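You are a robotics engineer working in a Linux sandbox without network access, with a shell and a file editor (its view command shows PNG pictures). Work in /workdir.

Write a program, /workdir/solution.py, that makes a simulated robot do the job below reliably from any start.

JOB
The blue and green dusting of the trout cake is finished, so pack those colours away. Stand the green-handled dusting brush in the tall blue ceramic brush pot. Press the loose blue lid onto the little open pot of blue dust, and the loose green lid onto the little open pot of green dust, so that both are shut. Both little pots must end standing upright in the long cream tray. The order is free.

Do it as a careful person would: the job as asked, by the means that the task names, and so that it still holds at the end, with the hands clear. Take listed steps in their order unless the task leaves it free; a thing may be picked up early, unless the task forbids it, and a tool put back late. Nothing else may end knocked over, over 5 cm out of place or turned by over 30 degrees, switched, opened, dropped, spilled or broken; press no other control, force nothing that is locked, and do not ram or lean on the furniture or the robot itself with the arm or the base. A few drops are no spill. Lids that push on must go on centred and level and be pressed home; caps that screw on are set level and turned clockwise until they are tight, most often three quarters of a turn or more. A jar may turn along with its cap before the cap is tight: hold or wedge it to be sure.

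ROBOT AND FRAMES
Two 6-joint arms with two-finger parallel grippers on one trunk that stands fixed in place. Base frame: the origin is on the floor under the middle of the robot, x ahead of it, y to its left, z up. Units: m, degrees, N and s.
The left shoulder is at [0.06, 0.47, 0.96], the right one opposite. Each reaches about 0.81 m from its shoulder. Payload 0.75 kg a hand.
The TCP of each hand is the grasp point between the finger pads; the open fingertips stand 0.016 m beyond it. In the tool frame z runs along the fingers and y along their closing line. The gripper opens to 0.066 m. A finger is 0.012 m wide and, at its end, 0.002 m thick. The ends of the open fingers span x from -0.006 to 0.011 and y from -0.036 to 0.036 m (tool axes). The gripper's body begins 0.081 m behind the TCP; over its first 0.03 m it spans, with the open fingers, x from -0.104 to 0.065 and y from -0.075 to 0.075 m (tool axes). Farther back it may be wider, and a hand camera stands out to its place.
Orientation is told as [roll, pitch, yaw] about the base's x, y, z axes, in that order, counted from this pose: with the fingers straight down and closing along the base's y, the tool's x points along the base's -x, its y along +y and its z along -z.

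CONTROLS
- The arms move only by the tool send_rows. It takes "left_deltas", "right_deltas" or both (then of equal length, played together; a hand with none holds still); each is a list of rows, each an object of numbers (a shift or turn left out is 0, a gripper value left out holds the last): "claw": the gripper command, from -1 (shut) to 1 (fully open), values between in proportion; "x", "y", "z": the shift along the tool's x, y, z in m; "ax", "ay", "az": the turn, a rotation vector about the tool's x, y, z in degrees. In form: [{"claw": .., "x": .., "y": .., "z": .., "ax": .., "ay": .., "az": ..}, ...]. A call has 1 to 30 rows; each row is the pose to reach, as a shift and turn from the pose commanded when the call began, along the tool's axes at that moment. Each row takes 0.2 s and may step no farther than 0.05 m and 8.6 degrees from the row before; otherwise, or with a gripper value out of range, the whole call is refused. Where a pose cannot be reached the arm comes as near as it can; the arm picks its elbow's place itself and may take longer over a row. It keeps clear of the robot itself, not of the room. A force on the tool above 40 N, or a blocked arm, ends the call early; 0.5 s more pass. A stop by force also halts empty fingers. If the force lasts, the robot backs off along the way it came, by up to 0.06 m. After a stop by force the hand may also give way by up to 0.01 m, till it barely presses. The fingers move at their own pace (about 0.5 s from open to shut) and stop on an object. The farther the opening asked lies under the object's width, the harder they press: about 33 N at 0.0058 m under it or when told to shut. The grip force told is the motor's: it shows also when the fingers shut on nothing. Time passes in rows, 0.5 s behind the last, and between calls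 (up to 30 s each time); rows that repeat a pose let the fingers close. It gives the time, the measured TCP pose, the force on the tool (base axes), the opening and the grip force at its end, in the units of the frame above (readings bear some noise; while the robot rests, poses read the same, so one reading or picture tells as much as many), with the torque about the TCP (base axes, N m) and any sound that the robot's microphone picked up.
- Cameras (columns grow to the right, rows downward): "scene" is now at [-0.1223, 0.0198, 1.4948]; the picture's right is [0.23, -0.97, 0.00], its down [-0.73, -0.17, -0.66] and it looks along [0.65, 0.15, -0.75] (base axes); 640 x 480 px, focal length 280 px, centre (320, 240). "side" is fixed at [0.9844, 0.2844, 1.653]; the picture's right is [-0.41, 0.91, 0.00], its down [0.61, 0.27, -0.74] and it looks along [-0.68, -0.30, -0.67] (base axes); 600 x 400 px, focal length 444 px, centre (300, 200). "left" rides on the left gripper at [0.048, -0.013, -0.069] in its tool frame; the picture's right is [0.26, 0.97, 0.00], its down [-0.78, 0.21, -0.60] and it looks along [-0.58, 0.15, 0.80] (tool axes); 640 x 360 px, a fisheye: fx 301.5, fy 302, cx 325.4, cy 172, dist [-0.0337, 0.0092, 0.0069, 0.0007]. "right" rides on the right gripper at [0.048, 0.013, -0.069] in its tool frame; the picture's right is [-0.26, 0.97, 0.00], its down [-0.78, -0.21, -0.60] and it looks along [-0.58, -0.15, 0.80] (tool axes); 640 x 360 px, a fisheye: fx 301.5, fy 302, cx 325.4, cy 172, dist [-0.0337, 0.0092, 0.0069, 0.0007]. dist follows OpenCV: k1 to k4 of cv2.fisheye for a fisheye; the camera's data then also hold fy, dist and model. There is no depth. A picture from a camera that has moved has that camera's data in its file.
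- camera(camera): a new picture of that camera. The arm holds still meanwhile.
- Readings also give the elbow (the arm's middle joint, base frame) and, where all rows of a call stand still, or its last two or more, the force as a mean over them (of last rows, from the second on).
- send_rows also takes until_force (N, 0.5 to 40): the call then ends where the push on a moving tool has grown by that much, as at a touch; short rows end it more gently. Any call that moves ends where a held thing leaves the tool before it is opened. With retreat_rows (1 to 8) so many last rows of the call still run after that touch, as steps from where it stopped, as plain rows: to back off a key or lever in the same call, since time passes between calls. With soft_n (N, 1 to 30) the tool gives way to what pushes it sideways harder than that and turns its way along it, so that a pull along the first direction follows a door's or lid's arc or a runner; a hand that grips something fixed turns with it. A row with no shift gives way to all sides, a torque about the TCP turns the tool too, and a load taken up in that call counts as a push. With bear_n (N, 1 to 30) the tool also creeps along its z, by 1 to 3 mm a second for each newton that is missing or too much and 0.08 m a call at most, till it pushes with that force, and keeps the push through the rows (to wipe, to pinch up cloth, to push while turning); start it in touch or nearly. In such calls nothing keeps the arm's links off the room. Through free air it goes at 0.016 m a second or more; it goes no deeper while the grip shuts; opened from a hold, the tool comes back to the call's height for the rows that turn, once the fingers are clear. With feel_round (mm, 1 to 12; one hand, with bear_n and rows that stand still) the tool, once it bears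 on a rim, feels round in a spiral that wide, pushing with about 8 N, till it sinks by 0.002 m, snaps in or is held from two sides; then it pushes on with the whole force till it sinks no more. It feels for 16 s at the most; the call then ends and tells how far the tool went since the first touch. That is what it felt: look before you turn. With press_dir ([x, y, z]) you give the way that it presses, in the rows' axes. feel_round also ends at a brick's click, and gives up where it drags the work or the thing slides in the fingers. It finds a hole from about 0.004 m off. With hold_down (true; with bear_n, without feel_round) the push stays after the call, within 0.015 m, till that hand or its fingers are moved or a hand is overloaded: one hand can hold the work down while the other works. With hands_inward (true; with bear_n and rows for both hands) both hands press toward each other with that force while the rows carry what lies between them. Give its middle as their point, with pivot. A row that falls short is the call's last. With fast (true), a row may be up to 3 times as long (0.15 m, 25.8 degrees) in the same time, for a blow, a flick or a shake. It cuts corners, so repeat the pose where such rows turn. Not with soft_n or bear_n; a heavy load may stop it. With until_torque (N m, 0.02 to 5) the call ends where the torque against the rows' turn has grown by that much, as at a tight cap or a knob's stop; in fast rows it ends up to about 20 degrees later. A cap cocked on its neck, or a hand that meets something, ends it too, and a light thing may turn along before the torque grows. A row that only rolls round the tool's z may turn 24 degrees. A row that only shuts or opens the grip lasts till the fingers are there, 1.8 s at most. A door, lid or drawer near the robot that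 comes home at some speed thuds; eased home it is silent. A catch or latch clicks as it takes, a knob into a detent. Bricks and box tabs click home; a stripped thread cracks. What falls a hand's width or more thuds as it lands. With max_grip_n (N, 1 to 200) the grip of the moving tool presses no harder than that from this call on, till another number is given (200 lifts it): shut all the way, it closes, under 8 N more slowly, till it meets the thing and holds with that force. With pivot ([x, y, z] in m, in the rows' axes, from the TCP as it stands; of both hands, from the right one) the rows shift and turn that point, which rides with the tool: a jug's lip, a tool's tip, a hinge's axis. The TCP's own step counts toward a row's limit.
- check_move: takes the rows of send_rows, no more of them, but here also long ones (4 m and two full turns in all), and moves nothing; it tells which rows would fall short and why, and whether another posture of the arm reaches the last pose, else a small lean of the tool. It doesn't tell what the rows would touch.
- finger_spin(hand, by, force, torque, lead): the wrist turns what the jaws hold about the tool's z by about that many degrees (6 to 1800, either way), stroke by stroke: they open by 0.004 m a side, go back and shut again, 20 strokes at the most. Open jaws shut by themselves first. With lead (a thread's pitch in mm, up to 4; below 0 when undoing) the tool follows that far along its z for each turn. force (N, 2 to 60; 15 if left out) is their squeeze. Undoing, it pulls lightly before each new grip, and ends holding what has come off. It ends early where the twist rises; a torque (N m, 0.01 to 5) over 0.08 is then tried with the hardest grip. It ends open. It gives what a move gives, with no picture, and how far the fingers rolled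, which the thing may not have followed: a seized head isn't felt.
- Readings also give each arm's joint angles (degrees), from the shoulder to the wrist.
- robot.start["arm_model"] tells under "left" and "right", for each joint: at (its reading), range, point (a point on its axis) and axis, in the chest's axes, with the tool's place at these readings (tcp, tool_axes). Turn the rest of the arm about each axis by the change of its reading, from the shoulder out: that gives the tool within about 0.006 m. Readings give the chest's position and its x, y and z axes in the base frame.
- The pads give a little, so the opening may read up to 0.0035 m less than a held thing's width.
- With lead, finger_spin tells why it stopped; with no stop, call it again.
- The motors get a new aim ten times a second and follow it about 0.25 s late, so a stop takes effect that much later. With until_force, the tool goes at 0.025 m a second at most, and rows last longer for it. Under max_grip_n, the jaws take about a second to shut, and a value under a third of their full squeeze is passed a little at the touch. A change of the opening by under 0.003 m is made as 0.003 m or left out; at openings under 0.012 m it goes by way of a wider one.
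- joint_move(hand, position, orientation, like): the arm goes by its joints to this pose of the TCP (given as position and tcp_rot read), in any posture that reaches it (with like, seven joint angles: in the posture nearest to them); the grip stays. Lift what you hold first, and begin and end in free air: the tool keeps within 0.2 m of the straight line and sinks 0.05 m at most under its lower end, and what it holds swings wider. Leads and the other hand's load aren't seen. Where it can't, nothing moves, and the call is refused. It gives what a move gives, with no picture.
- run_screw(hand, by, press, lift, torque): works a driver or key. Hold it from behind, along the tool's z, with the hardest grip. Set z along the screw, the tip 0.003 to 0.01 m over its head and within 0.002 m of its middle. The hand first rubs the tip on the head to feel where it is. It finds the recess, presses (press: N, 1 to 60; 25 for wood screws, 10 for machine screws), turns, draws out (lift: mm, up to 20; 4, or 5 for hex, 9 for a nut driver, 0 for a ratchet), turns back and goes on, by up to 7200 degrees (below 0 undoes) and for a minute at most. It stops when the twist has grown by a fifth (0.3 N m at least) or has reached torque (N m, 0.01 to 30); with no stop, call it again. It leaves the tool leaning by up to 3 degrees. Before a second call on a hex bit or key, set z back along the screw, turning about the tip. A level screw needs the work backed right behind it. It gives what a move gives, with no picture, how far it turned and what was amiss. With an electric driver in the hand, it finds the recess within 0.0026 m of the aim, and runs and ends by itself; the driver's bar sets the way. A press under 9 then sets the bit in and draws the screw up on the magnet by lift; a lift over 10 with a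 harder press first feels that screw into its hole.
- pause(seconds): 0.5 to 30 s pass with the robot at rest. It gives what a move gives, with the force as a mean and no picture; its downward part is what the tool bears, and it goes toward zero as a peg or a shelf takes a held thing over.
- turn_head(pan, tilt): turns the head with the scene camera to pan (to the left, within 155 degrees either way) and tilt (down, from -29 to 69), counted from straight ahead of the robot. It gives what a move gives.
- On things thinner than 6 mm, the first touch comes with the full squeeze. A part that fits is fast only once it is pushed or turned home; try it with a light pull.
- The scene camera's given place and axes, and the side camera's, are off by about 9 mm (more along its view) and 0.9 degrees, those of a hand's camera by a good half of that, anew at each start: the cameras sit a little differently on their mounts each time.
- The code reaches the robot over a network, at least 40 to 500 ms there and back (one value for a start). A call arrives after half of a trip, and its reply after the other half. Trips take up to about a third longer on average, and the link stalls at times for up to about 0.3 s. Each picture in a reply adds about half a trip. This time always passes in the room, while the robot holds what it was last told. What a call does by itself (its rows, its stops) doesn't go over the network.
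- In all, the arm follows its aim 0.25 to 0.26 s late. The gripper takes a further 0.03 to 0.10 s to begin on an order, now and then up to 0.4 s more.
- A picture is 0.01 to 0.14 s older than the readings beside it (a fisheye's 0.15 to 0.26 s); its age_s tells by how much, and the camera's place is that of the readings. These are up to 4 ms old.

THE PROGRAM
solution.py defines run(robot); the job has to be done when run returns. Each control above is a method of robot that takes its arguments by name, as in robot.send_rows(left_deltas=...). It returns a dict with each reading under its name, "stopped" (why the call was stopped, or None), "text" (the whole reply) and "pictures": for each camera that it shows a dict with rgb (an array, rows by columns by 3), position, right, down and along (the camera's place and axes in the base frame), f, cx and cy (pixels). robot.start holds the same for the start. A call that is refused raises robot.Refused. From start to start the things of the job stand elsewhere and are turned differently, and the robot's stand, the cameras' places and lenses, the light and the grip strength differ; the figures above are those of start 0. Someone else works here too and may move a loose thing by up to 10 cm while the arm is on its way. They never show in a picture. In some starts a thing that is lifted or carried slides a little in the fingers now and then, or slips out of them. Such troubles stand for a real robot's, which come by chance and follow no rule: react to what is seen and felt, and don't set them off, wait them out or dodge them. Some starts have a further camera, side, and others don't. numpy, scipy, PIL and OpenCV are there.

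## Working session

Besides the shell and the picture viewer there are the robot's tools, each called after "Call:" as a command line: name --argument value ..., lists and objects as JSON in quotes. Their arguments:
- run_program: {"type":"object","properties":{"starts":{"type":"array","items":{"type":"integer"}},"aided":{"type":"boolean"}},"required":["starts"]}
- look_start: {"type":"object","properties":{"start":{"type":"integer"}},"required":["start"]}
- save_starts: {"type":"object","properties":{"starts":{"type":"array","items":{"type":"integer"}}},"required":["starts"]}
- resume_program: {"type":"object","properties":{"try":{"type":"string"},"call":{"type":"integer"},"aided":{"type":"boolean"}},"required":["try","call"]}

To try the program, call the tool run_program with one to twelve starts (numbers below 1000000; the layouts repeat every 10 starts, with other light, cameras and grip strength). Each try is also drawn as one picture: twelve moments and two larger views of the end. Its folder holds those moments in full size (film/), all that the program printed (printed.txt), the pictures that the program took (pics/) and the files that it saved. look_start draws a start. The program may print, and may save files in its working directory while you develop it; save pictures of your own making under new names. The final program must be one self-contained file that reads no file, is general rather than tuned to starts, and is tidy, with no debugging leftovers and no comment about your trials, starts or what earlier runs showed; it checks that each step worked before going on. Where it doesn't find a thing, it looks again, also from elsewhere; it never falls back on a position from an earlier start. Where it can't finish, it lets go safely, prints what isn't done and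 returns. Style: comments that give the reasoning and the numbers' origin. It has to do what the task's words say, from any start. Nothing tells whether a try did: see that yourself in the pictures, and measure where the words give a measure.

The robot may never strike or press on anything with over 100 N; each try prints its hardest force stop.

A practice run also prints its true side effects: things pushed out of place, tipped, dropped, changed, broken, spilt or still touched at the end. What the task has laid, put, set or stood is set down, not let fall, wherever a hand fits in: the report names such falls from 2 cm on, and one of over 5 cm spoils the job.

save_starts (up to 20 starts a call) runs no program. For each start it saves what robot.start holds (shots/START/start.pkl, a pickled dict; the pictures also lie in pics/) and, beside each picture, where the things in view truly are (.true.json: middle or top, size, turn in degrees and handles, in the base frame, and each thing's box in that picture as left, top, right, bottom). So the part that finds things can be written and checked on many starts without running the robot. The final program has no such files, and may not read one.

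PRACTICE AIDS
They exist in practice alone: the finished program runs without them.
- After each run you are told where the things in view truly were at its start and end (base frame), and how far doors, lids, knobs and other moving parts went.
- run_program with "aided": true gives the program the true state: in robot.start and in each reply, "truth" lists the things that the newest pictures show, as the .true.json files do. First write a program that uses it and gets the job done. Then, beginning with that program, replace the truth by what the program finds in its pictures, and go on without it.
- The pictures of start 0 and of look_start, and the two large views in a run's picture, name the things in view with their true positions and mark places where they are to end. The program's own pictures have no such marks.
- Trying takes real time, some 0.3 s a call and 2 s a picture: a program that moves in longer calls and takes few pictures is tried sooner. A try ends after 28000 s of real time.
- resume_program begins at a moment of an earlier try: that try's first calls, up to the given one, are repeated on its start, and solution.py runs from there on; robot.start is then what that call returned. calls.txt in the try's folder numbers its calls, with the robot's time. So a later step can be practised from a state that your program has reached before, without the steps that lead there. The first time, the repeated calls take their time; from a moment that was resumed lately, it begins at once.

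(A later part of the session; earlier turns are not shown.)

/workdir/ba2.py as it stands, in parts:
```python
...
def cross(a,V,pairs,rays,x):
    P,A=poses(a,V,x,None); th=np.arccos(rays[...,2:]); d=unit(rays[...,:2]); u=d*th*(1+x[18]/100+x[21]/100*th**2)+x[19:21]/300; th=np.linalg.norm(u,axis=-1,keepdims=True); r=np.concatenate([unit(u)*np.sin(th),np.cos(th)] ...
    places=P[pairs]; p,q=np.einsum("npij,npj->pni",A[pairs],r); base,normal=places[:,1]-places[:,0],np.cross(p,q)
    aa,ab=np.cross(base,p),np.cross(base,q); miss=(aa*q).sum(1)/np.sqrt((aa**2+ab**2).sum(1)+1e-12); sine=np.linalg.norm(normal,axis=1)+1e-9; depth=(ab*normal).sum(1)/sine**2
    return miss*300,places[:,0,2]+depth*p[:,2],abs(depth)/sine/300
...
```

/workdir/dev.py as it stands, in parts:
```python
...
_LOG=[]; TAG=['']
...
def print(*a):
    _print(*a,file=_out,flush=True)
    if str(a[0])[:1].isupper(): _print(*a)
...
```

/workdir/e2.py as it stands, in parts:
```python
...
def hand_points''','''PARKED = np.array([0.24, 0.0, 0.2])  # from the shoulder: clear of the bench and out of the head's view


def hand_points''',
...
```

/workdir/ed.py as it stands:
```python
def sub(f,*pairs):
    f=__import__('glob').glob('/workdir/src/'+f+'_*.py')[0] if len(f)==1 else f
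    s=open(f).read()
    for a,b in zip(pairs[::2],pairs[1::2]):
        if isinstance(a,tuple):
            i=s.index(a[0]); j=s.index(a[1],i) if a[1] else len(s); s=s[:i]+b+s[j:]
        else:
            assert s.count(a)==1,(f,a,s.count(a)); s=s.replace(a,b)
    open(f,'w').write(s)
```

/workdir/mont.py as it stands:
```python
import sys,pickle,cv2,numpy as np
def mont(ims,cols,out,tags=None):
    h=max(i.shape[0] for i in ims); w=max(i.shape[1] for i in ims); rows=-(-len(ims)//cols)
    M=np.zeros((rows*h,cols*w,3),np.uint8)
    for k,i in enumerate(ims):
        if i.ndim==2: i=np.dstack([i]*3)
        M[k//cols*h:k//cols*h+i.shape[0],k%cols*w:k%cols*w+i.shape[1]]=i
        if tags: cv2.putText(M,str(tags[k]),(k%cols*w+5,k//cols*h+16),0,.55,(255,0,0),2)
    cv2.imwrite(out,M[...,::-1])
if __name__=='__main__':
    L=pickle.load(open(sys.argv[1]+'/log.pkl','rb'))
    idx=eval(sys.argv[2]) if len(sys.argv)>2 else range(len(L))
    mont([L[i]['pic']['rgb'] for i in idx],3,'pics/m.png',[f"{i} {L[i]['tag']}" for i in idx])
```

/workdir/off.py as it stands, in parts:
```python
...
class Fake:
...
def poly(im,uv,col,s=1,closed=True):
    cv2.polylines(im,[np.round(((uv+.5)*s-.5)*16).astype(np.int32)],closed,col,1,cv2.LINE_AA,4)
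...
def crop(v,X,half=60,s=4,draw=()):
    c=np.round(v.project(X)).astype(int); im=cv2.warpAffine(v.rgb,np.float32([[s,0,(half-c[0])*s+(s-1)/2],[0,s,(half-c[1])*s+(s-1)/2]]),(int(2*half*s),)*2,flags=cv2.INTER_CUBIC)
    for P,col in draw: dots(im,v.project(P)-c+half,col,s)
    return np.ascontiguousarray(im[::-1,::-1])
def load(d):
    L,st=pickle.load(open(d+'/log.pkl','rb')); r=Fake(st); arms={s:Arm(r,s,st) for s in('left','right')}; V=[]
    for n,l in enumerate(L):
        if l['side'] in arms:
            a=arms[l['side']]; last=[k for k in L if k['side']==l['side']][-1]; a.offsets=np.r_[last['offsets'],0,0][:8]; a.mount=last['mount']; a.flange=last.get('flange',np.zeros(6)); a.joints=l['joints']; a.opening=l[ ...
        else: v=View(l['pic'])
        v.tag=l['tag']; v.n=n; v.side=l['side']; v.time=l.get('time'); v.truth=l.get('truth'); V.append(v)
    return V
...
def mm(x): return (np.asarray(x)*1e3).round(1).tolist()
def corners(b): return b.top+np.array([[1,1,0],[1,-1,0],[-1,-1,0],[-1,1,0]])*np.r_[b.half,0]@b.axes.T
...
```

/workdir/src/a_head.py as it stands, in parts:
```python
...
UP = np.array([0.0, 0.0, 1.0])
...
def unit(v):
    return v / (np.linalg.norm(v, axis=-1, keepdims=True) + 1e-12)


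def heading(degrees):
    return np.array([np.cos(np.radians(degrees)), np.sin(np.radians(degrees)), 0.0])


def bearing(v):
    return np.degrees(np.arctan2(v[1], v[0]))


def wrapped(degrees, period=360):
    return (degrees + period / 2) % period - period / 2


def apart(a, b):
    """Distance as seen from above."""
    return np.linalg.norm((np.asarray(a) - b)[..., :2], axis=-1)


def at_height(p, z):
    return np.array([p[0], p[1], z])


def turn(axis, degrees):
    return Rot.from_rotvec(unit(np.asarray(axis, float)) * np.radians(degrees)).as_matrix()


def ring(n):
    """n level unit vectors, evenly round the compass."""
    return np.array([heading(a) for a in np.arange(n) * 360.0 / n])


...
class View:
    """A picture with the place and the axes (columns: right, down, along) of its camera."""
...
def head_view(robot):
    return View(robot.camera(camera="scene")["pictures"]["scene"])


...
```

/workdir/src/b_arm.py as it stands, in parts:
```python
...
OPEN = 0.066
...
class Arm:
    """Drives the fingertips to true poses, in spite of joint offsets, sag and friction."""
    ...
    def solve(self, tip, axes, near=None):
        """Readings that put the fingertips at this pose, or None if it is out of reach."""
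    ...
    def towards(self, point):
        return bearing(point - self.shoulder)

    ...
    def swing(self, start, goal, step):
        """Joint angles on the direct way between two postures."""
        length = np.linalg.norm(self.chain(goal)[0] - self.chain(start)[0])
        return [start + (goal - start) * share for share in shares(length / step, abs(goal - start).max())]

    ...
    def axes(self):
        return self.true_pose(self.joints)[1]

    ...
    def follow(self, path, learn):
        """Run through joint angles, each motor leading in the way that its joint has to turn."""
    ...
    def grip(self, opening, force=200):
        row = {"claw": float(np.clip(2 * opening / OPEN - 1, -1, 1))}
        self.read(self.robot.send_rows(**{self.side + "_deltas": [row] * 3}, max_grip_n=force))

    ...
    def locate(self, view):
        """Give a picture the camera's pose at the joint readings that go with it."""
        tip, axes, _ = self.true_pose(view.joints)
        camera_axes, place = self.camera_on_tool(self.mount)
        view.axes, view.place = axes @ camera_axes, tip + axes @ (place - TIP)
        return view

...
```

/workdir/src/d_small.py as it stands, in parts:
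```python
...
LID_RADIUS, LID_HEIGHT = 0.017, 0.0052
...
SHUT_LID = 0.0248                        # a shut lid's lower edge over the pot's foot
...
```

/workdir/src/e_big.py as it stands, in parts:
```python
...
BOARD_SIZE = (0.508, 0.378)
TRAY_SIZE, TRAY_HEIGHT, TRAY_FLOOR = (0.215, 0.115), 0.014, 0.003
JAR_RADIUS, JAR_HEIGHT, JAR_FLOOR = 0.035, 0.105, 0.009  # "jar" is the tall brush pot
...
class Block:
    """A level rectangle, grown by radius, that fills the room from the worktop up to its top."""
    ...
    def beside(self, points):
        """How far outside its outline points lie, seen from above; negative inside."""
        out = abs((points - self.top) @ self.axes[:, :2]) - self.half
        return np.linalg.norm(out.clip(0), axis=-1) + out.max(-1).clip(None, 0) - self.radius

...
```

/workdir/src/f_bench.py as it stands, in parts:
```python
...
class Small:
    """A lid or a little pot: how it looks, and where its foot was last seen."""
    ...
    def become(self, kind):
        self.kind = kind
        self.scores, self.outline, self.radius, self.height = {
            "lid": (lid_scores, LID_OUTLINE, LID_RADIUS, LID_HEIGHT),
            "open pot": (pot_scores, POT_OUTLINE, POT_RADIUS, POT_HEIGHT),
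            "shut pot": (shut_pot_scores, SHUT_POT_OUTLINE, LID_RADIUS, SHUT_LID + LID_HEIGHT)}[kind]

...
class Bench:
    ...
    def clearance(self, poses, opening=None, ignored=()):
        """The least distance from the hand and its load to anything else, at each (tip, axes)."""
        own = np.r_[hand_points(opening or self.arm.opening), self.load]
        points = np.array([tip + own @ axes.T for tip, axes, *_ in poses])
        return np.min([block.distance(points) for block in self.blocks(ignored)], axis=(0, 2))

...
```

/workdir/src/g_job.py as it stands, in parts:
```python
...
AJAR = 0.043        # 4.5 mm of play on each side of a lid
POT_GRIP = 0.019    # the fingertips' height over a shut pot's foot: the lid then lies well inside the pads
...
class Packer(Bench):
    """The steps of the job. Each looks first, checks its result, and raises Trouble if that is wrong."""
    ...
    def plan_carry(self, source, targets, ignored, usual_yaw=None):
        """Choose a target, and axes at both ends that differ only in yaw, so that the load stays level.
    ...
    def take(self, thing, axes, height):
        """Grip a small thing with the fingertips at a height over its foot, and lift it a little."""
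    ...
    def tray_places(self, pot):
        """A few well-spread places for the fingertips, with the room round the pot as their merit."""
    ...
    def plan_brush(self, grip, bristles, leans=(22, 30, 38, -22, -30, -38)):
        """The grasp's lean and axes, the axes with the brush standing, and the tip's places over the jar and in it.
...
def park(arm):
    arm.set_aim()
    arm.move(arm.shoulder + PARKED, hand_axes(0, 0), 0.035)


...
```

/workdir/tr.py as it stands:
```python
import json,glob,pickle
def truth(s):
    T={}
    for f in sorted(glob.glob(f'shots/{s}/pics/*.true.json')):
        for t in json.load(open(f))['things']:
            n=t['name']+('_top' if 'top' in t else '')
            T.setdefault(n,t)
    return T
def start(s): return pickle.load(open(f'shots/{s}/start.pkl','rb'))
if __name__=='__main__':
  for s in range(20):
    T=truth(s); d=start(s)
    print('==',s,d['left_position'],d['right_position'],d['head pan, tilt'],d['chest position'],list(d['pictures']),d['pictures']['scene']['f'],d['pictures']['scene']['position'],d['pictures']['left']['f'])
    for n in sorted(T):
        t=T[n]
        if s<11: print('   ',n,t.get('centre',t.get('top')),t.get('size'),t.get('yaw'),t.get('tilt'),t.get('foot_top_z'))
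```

View /workdir/pics/m.png

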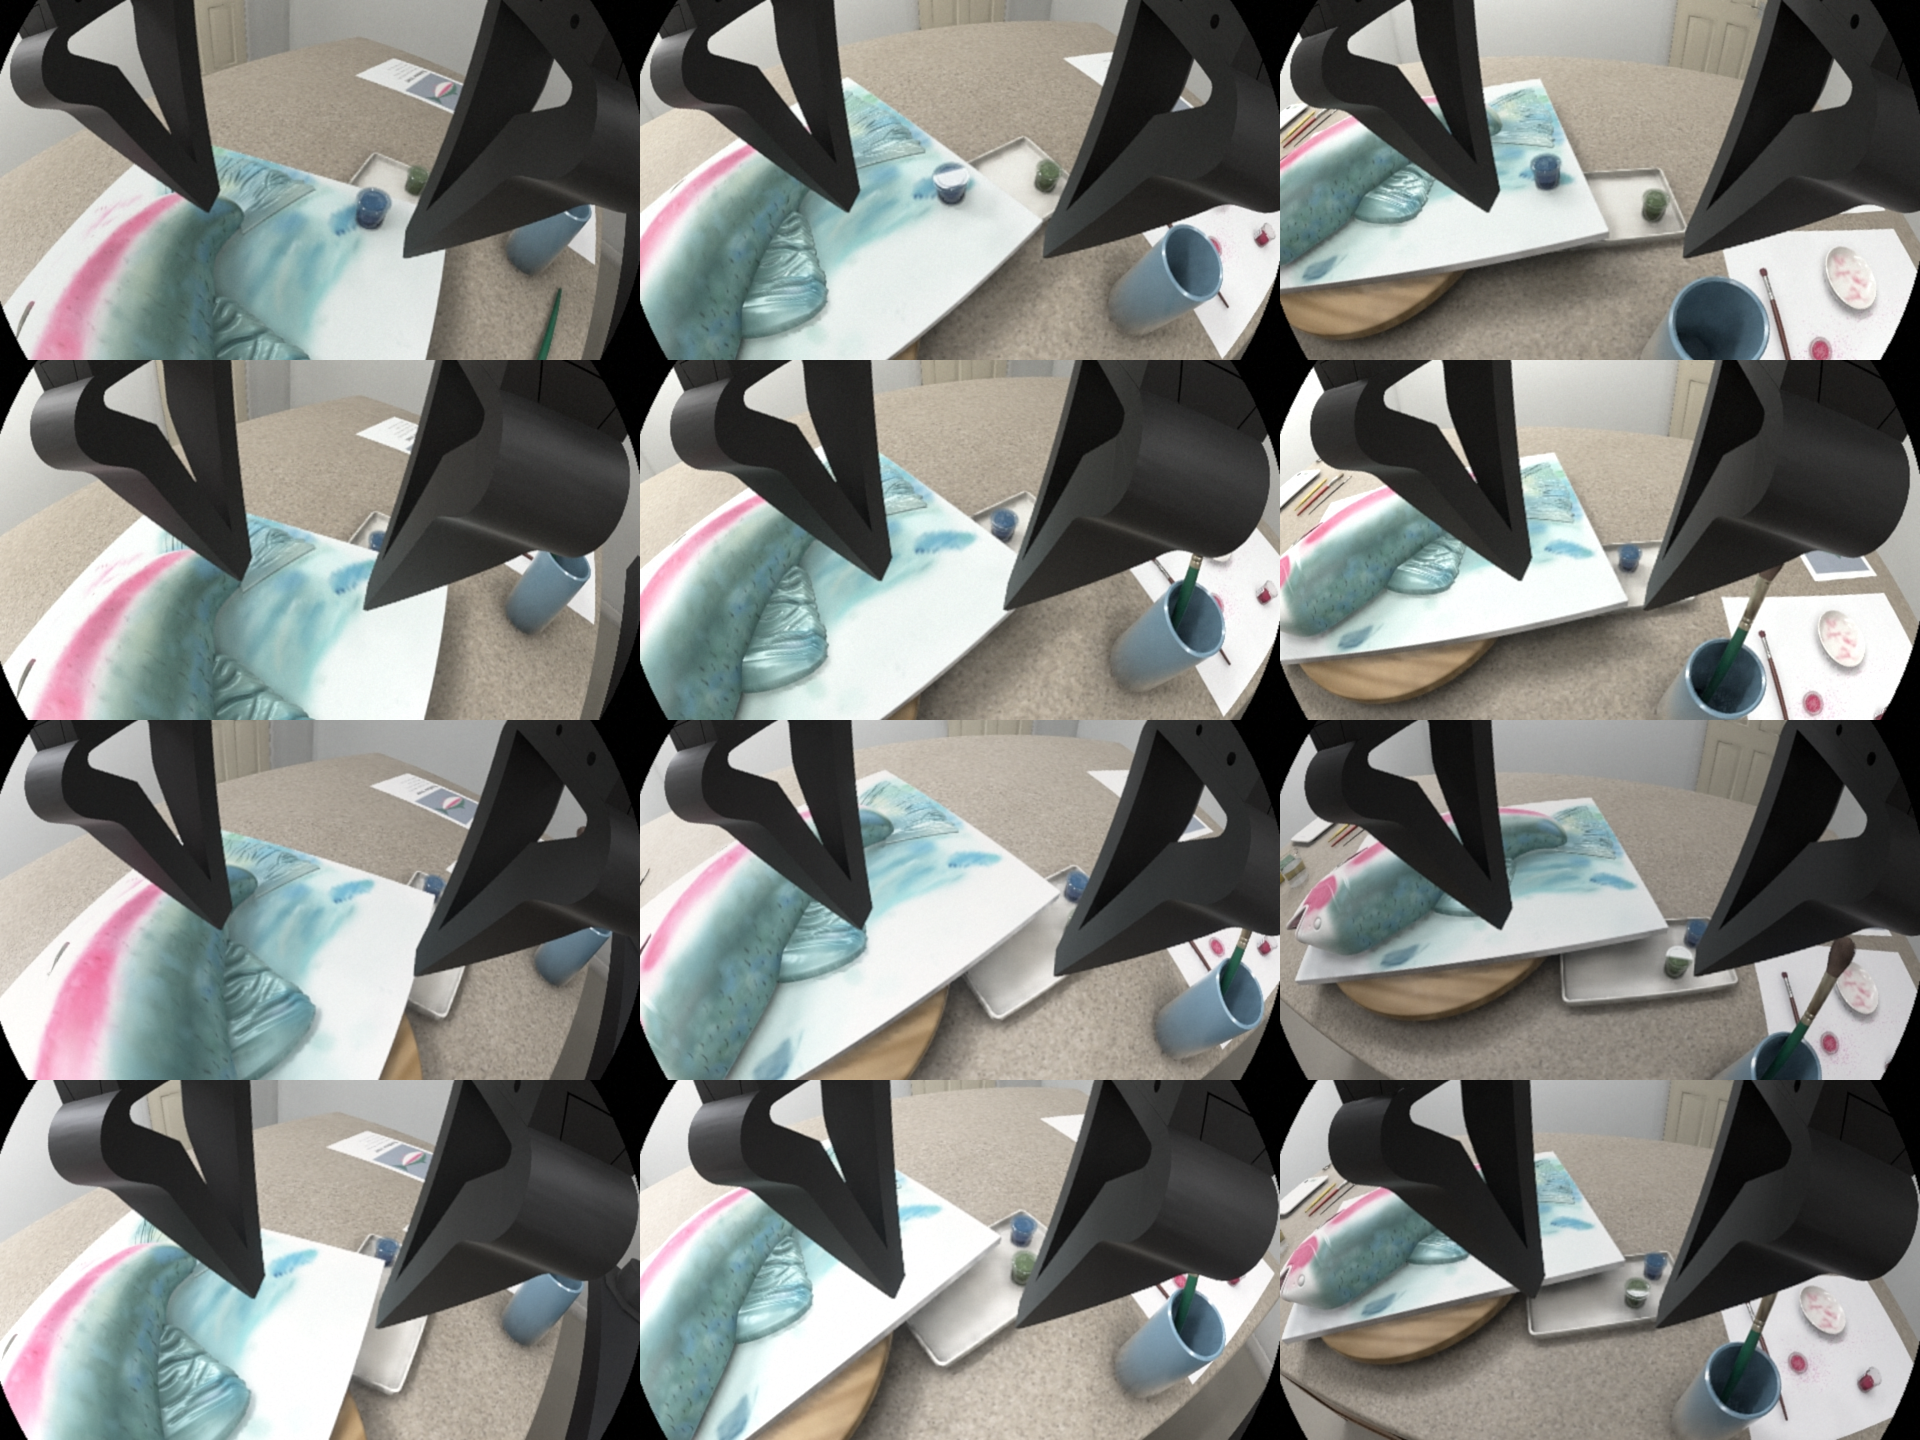

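```bash
cd /workdir && cat > k6.py <<'E'
from tr import *; import numpy as np,os
for s in sorted(map(int,os.listdir('shots')),key=lambda s:(s%10,s)):
    T=truth(s); out=[]
    for sh in ([.06,.47],[.06,-.47]):
        r=[int(1e3*np.hypot(*(np.array(T[n].get('centre',T[n].get('top'))[:2])-sh))) if n in T else 0 for n in('green pot lid','green dust pot','blue pot lid','blue dust pot','pot tray_top','dusting brush','brush pot')]
        if min(r[1],r[3])<760: out.append(r)
    print(s,T['blue dust pot']['centre'],T['blue dust pot']['yaw'],*out)
E
python3 k6.py
```

```text
0 [0.619, 0.192, 0.962] 56.0 [497, 556, 624, 624, 546, 440, 546]
10 [0.619, 0.192, 0.964] 56.0 [497, 556, 624, 624, 546, 440, 546]
1 [0.602, 0.23, 0.961] 63.0 [461, 520, 589, 592, 624, 425, 562]
11 [0.602, 0.23, 0.972] 63.0 [461, 520, 589, 592, 624, 425, 562]
2 [0.566, -0.547, 0.962] 52.0 [430, 476, 0, 511, 512, 277, 340]
12 [0.566, -0.547, 0.961] 52.0 [430, 476, 0, 511, 512, 277, 340]
42 [0.566, -0.547, 0.972] 52.0 [429, 476, 0, 511, 512, 277, 340]
3 [0.633, 0.158, 0.961] 56.0 [523, 582, 650, 652, 622, 471, 578]
13 [0.633, 0.158, 0.959] 56.0 [523, 582, 650, 652, 622, 471, 578]
43 [0.633, 0.158, 0.971] 56.0 [523, 582, 650, 652, 622, 471, 578]
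53 [0.633, 0.158, 0.959] 56.0 [523, 582, 650, 652, 622, 471, 578]
63 [0.633, 0.158, 0.958] 56.0 [523, 582, 0, 652, 622, 471, 578]
4 [0.564, 0.252, 0.972] 60.0 [423, 481, 549, 549, 553, 371, 483]
14 [0.564, 0.252, 0.954] 60.0 [423, 481, 549, 549, 553, 371, 483]
5 [0.564, 0.272, 0.97] 64.0 [413, 471, 540, 541, 608, 370, 486]
15 [0.576, 0.172, 0.953] 64.0 [455, 516, 586, 595, 666, 452, 575]
45 [0.564, 0.272, 0.965] 64.0 [413, 471, 540, 541, 608, 370, 486]
55 [0.576, 0.172, 0.957] 64.0 [455, 516, 586, 595, 666, 452, 575]
65 [0.564, 0.272, 0.968] 64.0 [413, 471, 540, 541, 608, 370, 486]
6 [0.651, 0.227, 0.963] 56.0 [520, 577, 0, 639, 625, 438, 533]
16 [0.651, 0.227, 0.965] 56.0 [520, 577, 0, 639, 625, 438, 533]
7 [0.662, 0.235, 0.967] 54.0 [531, 587, 0, 646, 670, 440, 530]
17 [0.662, 0.235, 0.961] 54.0 [531, 587, 0, 646, 670, 440, 530]
47 [0.662, 0.235, 0.969] 54.0 [531, 587, 0, 646, 670, 440, 530]
57 [0.662, 0.235, 0.956] 54.0 [531, 587, 0, 646, 670, 440, 530]
67 [0.662, 0.235, 0.956] 54.0 [531, 587, 0, 646, 670, 440, 530]
77 [0.662, 0.235, 0.966] 54.0 [531, 587, 0, 646, 670, 440, 530]
87 [0.662, 0.235, 0.961] 54.0 [531, 587, 653, 646, 670, 440, 530]
8 [0.567, -0.151, 0.969] 51.0 [655, 714, 784, 801, 854, 680, 817] [620, 629, 645, 599, 584, 409, 383]
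18 [0.567, -0.151, 0.96] 51.0 [656, 714, 784, 801, 854, 680, 817] [619, 629, 645, 599, 584, 409, 383]
48 [0.596, 0.148, 0.953] 51.0 [500, 558, 627, 625, 669, 440, 575]
58 [0.567, -0.151, 0.963] 51.0 [655, 714, 0, 801, 854, 680, 817] [620, 629, 0, 599, 584, 409, 383]
68 [0.567, -0.151, 0.967] 51.0 [656, 714, 0, 801, 854, 680, 817] [619, 629, 0, 599, 584, 409, 383]
78 [0.567, -0.151, 0.963] 51.0 [656, 714, 0, 801, 854, 680, 817] [619, 629, 0, 599, 584, 409, 383]
88 [0.567, -0.151, 0.962] 51.0 [655, 714, 784, 801, 854, 680, 817] [620, 629, 645, 599, 584, 409, 383]
98 [0.567, -0.151, 0.972] 51.0 [655, 714, 0, 801, 854, 680, 817] [620, 629, 0, 599, 584, 409, 383]
108 [0.567, -0.151, 0.969] 51.0 [656, 714, 0, 801, 854, 680, 817] [619, 629, 0, 599, 584, 409, 383]
118 [0.567, -0.151, 0.959] 51.0 [655, 714, 784, 801, 854, 680, 817] [620, 629, 645, 599, 584, 409, 383]
9 [0.581, 0.191, 0.971] 58.0 [460, 519, 589, 591, 595, 420, 534]
19 [0.581, 0.191, 0.969] 58.0 [460, 519, 589, 591, 595, 420, 534]
```

```bash
cd /workdir
cat > p1.py <<'E'
from off import *
import builtins
_p=builtins.print
def layout(s):
    T=truth(s); g=lambda n:np.array(T[n].get('centre',T[n].get('top'))); o=at_height(g('blue dust pot'),0); R=turn(UP,bearing(g('green dust pot')-o)-113.3)
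    return dict(o=o,yaw=bearing(R[:,0]),tray=(at_height(g('pot tray_top'),0)-o)@R,tyaw=T['pot tray_top']['yaw']-bearing(R[:,0]),jar=(at_height(g('brush pot'),0)-o)@R,brush=(at_height(g('dusting brush'),0)-o)@R,byaw=T['dusting brush']['yaw']-bearing(R[:,0]),top=g('blue dust pot')[2]-.0625)
ST=start(0); ARMS=[Arm(Fake(ST),s,ST) for s in('left','right')]
def make(L,arm):
    R=turn(UP,L['yaw']); W=lambda p,z:at_height(L['o']+R@np.r_[p[:2],0],L['top']+z)
    p=Packer.__new__(Packer); p.arm=arm; p.top=L['top']; p.brush_up=False; p.load=np.zeros((0,3))
    p.jar=Block(W(L['jar'],JAR_HEIGHT),radius=JAR_RADIUS); p.board=Block(W([.011,.237],.048),114+L['yaw'],BOARD_SIZE); p.tray=Block(W(L['tray'],.014),L['tyaw']+L['yaw'],TRAY_SIZE)
    p.lids={'green':Small('green','lid',W([-.088,.119],.048)),'blue':Small('blue','lid',W([.022,.048],.048))}
    p.pots={'green':Small('green','open pot',W([-.037,.086],.048)),'blue':Small('blue','open pot',W([0,0],.048))}
    for t in [*p.lids.values(),*p.pots.values()]: t.seen=True
    p.bristles=L['byaw']+L['yaw']+90; p.grip=W(L['brush'],0)+heading(p.bristles)*.0225
    return p
def job(p):
    out=[]
    lean=lambda a:int(round(np.degrees(np.arccos(-a[2,2]))))
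    for c in('green','blue'):
        lid,pot=p.lids[c],p.pots[c]
        try:
            a,b=p.plan_lid(lid,pot); out.append(('L',lean(a),mm(p.clearance([(lid.foot+UP*.01,a)],AJAR,[lid])[0])))
        except Trouble: out.append('FAIL lid '+c)
        lid.seen=False; pot.become('shut pot')
        try:
            pl,a,b=p.plan_carry(pot.foot+UP*POT_GRIP,p.tray_places(pot),[pot]); pot.foot=pl-UP*POT_GRIP
            out.append(('S',lean(a),mm(p.clearance([(pl,b)],AJAR,[pot])[0]),int(1e3*apart(pl,p.arm.shoulder)),int(1e3*(min(-p.tray.beside(pl)-.007,p.board.beside(pl)-.005)-LID_RADIUS))))
        except Trouble: out.append('FAIL stow '+c)
    try: out.append(p.plan_brush(p.grip,p.bristles)[0])
    except Trouble: out.append('FAIL brush')
    return out
def pick(L): return min(ARMS,key=lambda a:apart(L['o']+turn(UP,L['yaw'])@[-.018,.043,0],a.shoulder))
def draw(p):
    im=np.full((400,400,3),255,np.uint8); c=p.tray.top; f=lambda P:(200-(np.array(P)-c)[...,1::-1]*800)
    poly(im,f(corners(p.board)),(0,0,0)); poly(im,f(corners(p.tray)),(200,150,0)); poly(im,f(p.jar.top+ring(20)*.035),(0,0,255)); poly(im,f([c,p.arm.shoulder]),(255,0,0))
    for k,t in p.pots.items(): poly(im,f(t.foot+ring(20)*.017),(0,160,0) if k=='green' else (0,0,255))
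    return im
LS={s:layout(s) for s in (0,1,2,3,4,5,15,6,7,8,48,9)}; LS[38]=dict(LS[8],o=np.array([.577,-.051,0]),top=.89); LS[37]=dict(LS[7],top=.91)
def quiet(f,*a):
    builtins.print=lambda *a:None
    try: return f(*a)
    finally: builtins.print=_p
if __name__=='__main__':
    ims=[]
    for s,L in LS.items():
        p=make(L,pick(L)); t=time.time(); o=quiet(job,p); print(s,*o,round(time.time()-t)); ims.append(draw(p))
        if len(sys.argv)>1: print('    ',round(L['yaw']),mm(L['tray'])[:2],round(L['tyaw']%180),mm(L['jar'])[:2],mm(L['brush'])[:2],round(L['byaw']))
    mont(ims,5,'pics/m.png')
E
python3 - <<'E'
from ed import sub
sub('g',('    def shut(self','        self.take(lid'),'''    def plan_lid(self, lid, pot):
        # The trout lies along the middle of its board, so there fingers that close that way stay off its fins.
        facing, along = self.arm.towards(lid.foot), abs((lid.foot - self.board.top) @ self.board.axes[:, 0])
        usual_yaw = facing + wrapped(self.board.yaw + 90 - facing, 180) if along < 0.13 else None
        return self.plan_carry(lid.foot + UP * 0.01, [(pot.foot + UP * SHUT_LID, 0)], [lid], usual_yaw)[1:]

    def shut(self, colour):
        arm, lid, pot = self.arm, self.lids[colour], self.pots[colour]
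        arm.grip(OPEN)
        self.locate(pot)
        self.locate(lid)
        at_lid, at_pot = self.plan_lid(lid, pot)
''')
E
python3 p1.py 1
```

```text
0 ('L', 13, 9.8) ('S', 13, 11.6, 524, 15) ('L', 40, 8.3) ('S', 31, 13.0, 562, 17) 30 4
     0 [-107.0, -30.0] 96 [-238.9, -165.1] [-242.0, -28.1] 2
1 ('L', 10, 9.8) ('S', 37, 8.0, 668, 11) ('L', 34, 7.8) ('S', 37, 1.9, 659, 16) 30 4
     6 [9.0, -46.3] 105 [-169.2, -147.3] [-241.7, -29.7] 3
2 ('L', 10, 9.8) ('S', 10, 12.6, 507, 15) ('L', 10, 9.8) ('S', 10, 14.2, 545, 15) 30 8
     -5 [-10.7, -78.1] 115 [-237.2, -166.9] [-241.4, -29.8] 3
3 ('L', 19, 9.7) ('S', 28, 9.1, 633, 9) ('L', 40, 6.9) ('S', 43, 3.6, 686, 15) 30 3
     -1 [-69.2, -55.0] 107 [-238.7, -165.4] [-241.6, -27.5] 3
4 ('L', 10, 9.8) ('S', 10, 15.1, 502, 15) ('L', 13, 9.8) ('S', 13, 13.1, 551, 18) 30 6
     3 [-54.4, -94.1] 16 [-237.8, -165.7] [-241.0, -28.3] 3
5 ('L', 10, 9.8) ('S', 22, 11.2, 602, 17) ('L', 10, 9.8) ('S', 34, 13.4, 650, 17) 30 4
     7 [37.1, -68.9] 139 [-237.5, -167.0] [-241.2, -29.5] 3
15 ('L', 10, 9.8) ('S', 40, 3.9, 682, 17) ('L', 40, 8.1) ('S', 46, -1.8, 707, 9) 30 3
     7 [36.1, -68.8] 139 [-237.4, -166.0] [-241.1, -28.6] 3
6 ('L', 19, 9.7) ('S', 19, 15.5, 569, 13) ('L', 43, 6.8) ('S', 40, 9.8, 621, 17) 30 4
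     -1 [-54.0, -82.3] 22 [-237.1, -165.8] [-241.4, -28.8] 2
7 ('L', 22, 9.6) ('S', 40, 8.3, 628, 7) ('L', 43, 6.6) ('S', 40, -3.7, 667, 9) 30 3
     -3 [3.8, -57.9] 15 [-236.3, -167.5] [-240.8, -30.6] 3
8 ('L', 31, 9.5) ('S', 31, 13.0, 583, 15) ('L', 34, 9.4) ('S', 28, 16.5, 631, 15) -30 4
     -5 [20.1, -53.3] 162 [-163.3, -142.1] [-241.3, -29.0] 2
48 ('L', 13, 9.8) ('S', 43, -1.7, 688, 16) ('L', 34, 7.9) FAIL stow blue 30 3
     -6 [21.6, -54.1] 163 [-161.3, -143.1] [-241.0, -31.7] 3
9 ('L', 10, 9.8) ('S', 25, 12.9, 616, 15) ('L', 43, 6.2) ('S', 25, 11.2, 615, 16) 30 5
     1 [-53.0, -85.8] 78 [-238.0, -166.5] [-240.7, -28.3] 3
38 ('L', 49, 9.2) ('S', 49, 13.7, 640, 15) FAIL lid blue ('S', 40, 10.6, 683, 15) FAIL brush 2
     -5 [20.1, -53.3] 162 [-163.3, -142.1] [-241.3, -29.0] 2
37 ('L', 22, 9.6) ('S', 40, 8.3, 628, 7) ('L', 43, 6.6) ('S', 40, -3.7, 667, 9) 30 3
     -3 [3.8, -57.9] 15 [-236.3, -167.5] [-240.8, -30.6] 3
```

View /workdir/pics/m.png

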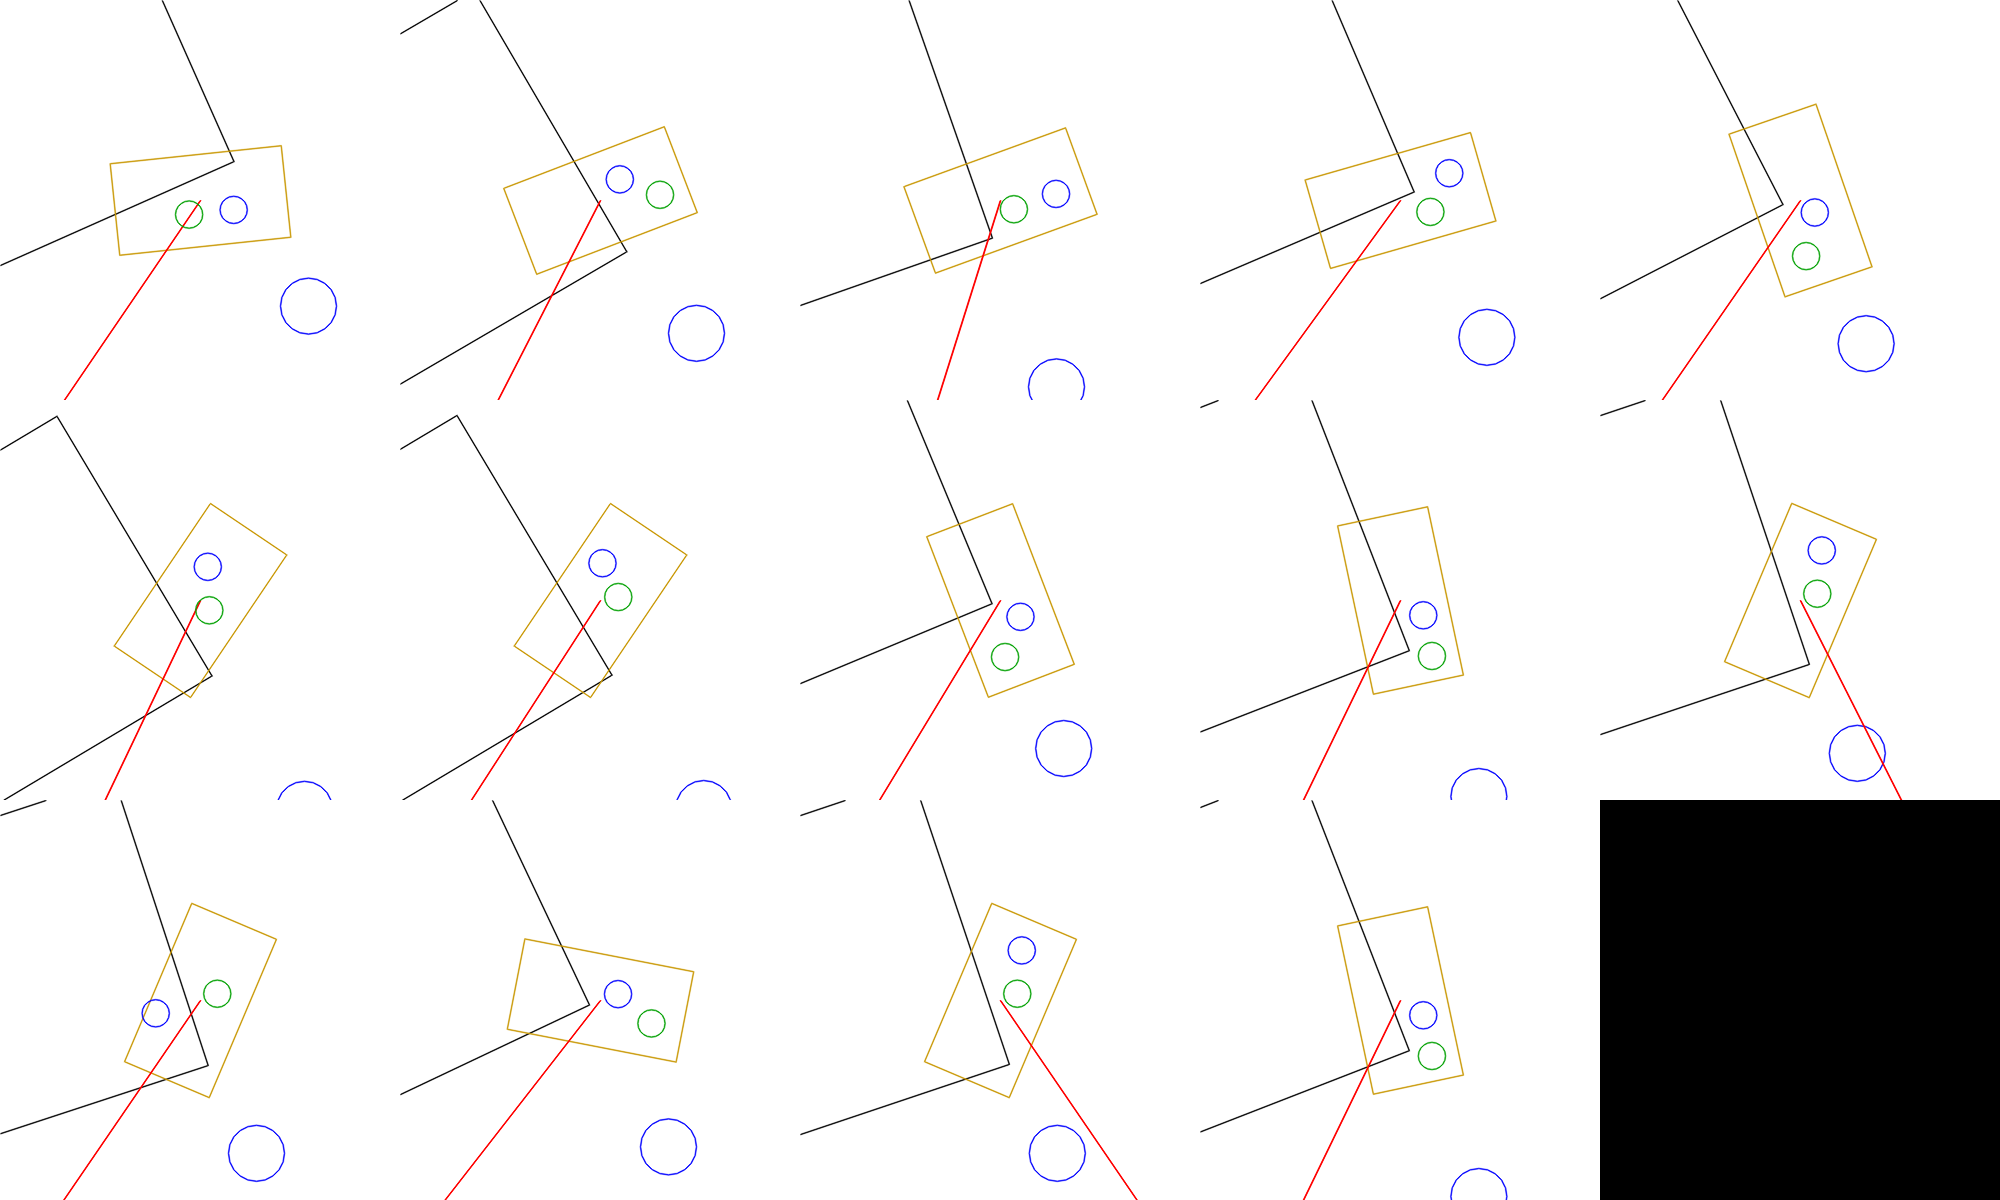

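```bash
cd /workdir && cat > exp.py <<'E'
def run(robot):
    a=Arm(robot,'left',robot.start); park(a); robot.turn_head(pan=25,tilt=45); v=head_view(robot)
    c=v.place+v.axes[:,2]*.36
    for spin,op in((0,.043),(90,.043),(45,.043),(-90,.043),(180,.043)):
        z=unit(np.cross(v.axes[:,2],UP)); y=v.axes[:,2]; R=np.c_[np.cross(y,z),y,z]@turn(UP,spin)
        q=None
        for r in (0,90,-90,170,-170):
          for f in (60,-60,0):
            q=q if q is not None else a.solve(c+z*.1,R,np.r_[a.joints[0],np.radians([-30,110,f,60,r])])
        if q is None: print('No',spin); continue
        a.grip(op); a.follow(a.swing(a.joints,q,.03),False); head_view(robot); _LOG[-1].update(tip=a.tip,axes=a.axes); print('Ok',spin,mm(a.tip-c-z*.1))
E
./mk exp.py
```

```text
1564 solution.py
```

Call:
run_program --starts '[31]' --aided true

```text
start 31: the program ran to its end; ended at 43 s after 21 calls; force stops 0; side effects: none; picture: runs/023_start31/film.png
truly, at the start (base frame, m): dusting brush middle [0.365, 0.174, 0.905], turned 9.0 degrees; brush pot middle [0.45, 0.065, 0.951], turned -174.0 degrees; blue dust pot middle [0.602, 0.23, 0.961], turned 63.0 degrees; pot tray top [0.616, 0.185, 0.902], turned 111.0 degrees; green dust pot middle [0.556, 0.311, 0.961], turned 37.0 degrees; green pot lid middle [0.502, 0.338, 0.949], turned 96.0 degrees; pink dust pot middle [0.436, -0.232, 0.913], turned 116.0 degrees; blue pot lid middle [0.618, 0.28, 0.949], turned 96.0 degrees; work sheet middle [0.513, -0.199, 0.899], its own corners [[0.691, -0.37, 0.899], [0.621, 0.023, 0.899], [0.336, -0.027, 0.899], [0.405, -0.421, 0.899]], 100% lying open; trout cake middle [0.574, 0.463, 0.986], turned 121.0 degrees
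truly, at the end (base frame, m): dusting brush middle [0.365, 0.174, 0.905], turned 9.0 degrees; brush pot middle [0.45, 0.065, 0.951], turned -174.0 degrees; blue dust pot middle [0.602, 0.23, 0.961], turned 63.0 degrees; pot tray top [0.616, 0.185, 0.902], turned 111.0 degrees; green dust pot middle [0.556, 0.311, 0.961], turned 37.0 degrees; pink dust pot middle [0.436, -0.232, 0.913], turned 116.0 degrees; work sheet middle [0.513, -0.199, 0.899], its own corners [[0.691, -0.37, 0.899], [0.621, 0.023, 0.899], [0.336, -0.027, 0.899], [0.405, -0.421, 0.899]], 100% lying open
truly, parts that move: wooden turntable turns from 0 (shut) to 360 (open) degrees: -0 at the start, -0 to -0 on the way, -0 at the end
Ok 0 [-1.1, 1.2, 1.5]
Ok 90 [0.2, 0.8, 0.7]
Ok 45 [-0.0, 0.5, 0.6]
Ok -90 [-0.8, 0.9, 0.7]
Ok 180 [-0.3, 0.6, 1.1]
```

```bash
cd /workdir && cat > k7.py <<'E'
from off import *
L,st=pickle.load(open('runs/023_start31/log.pkl','rb')); ims=[]
for l in L[1:]:
    v=View(l['pic']); ax=l['axes']@turn(UP,4.2); tip=l['tip']
    im=crop(v,tip-ax[:,2]*.1,115,2.8,[(tip+hand_points(.043)@ax.T,(255,0,0))]); ims.append(np.ascontiguousarray((255*(im[::-1,::-1]/255)**.6).astype(np.uint8)))
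mont(ims,3,'pics/m.png')
E
python3 k7.py
```

```text
(no output)
```

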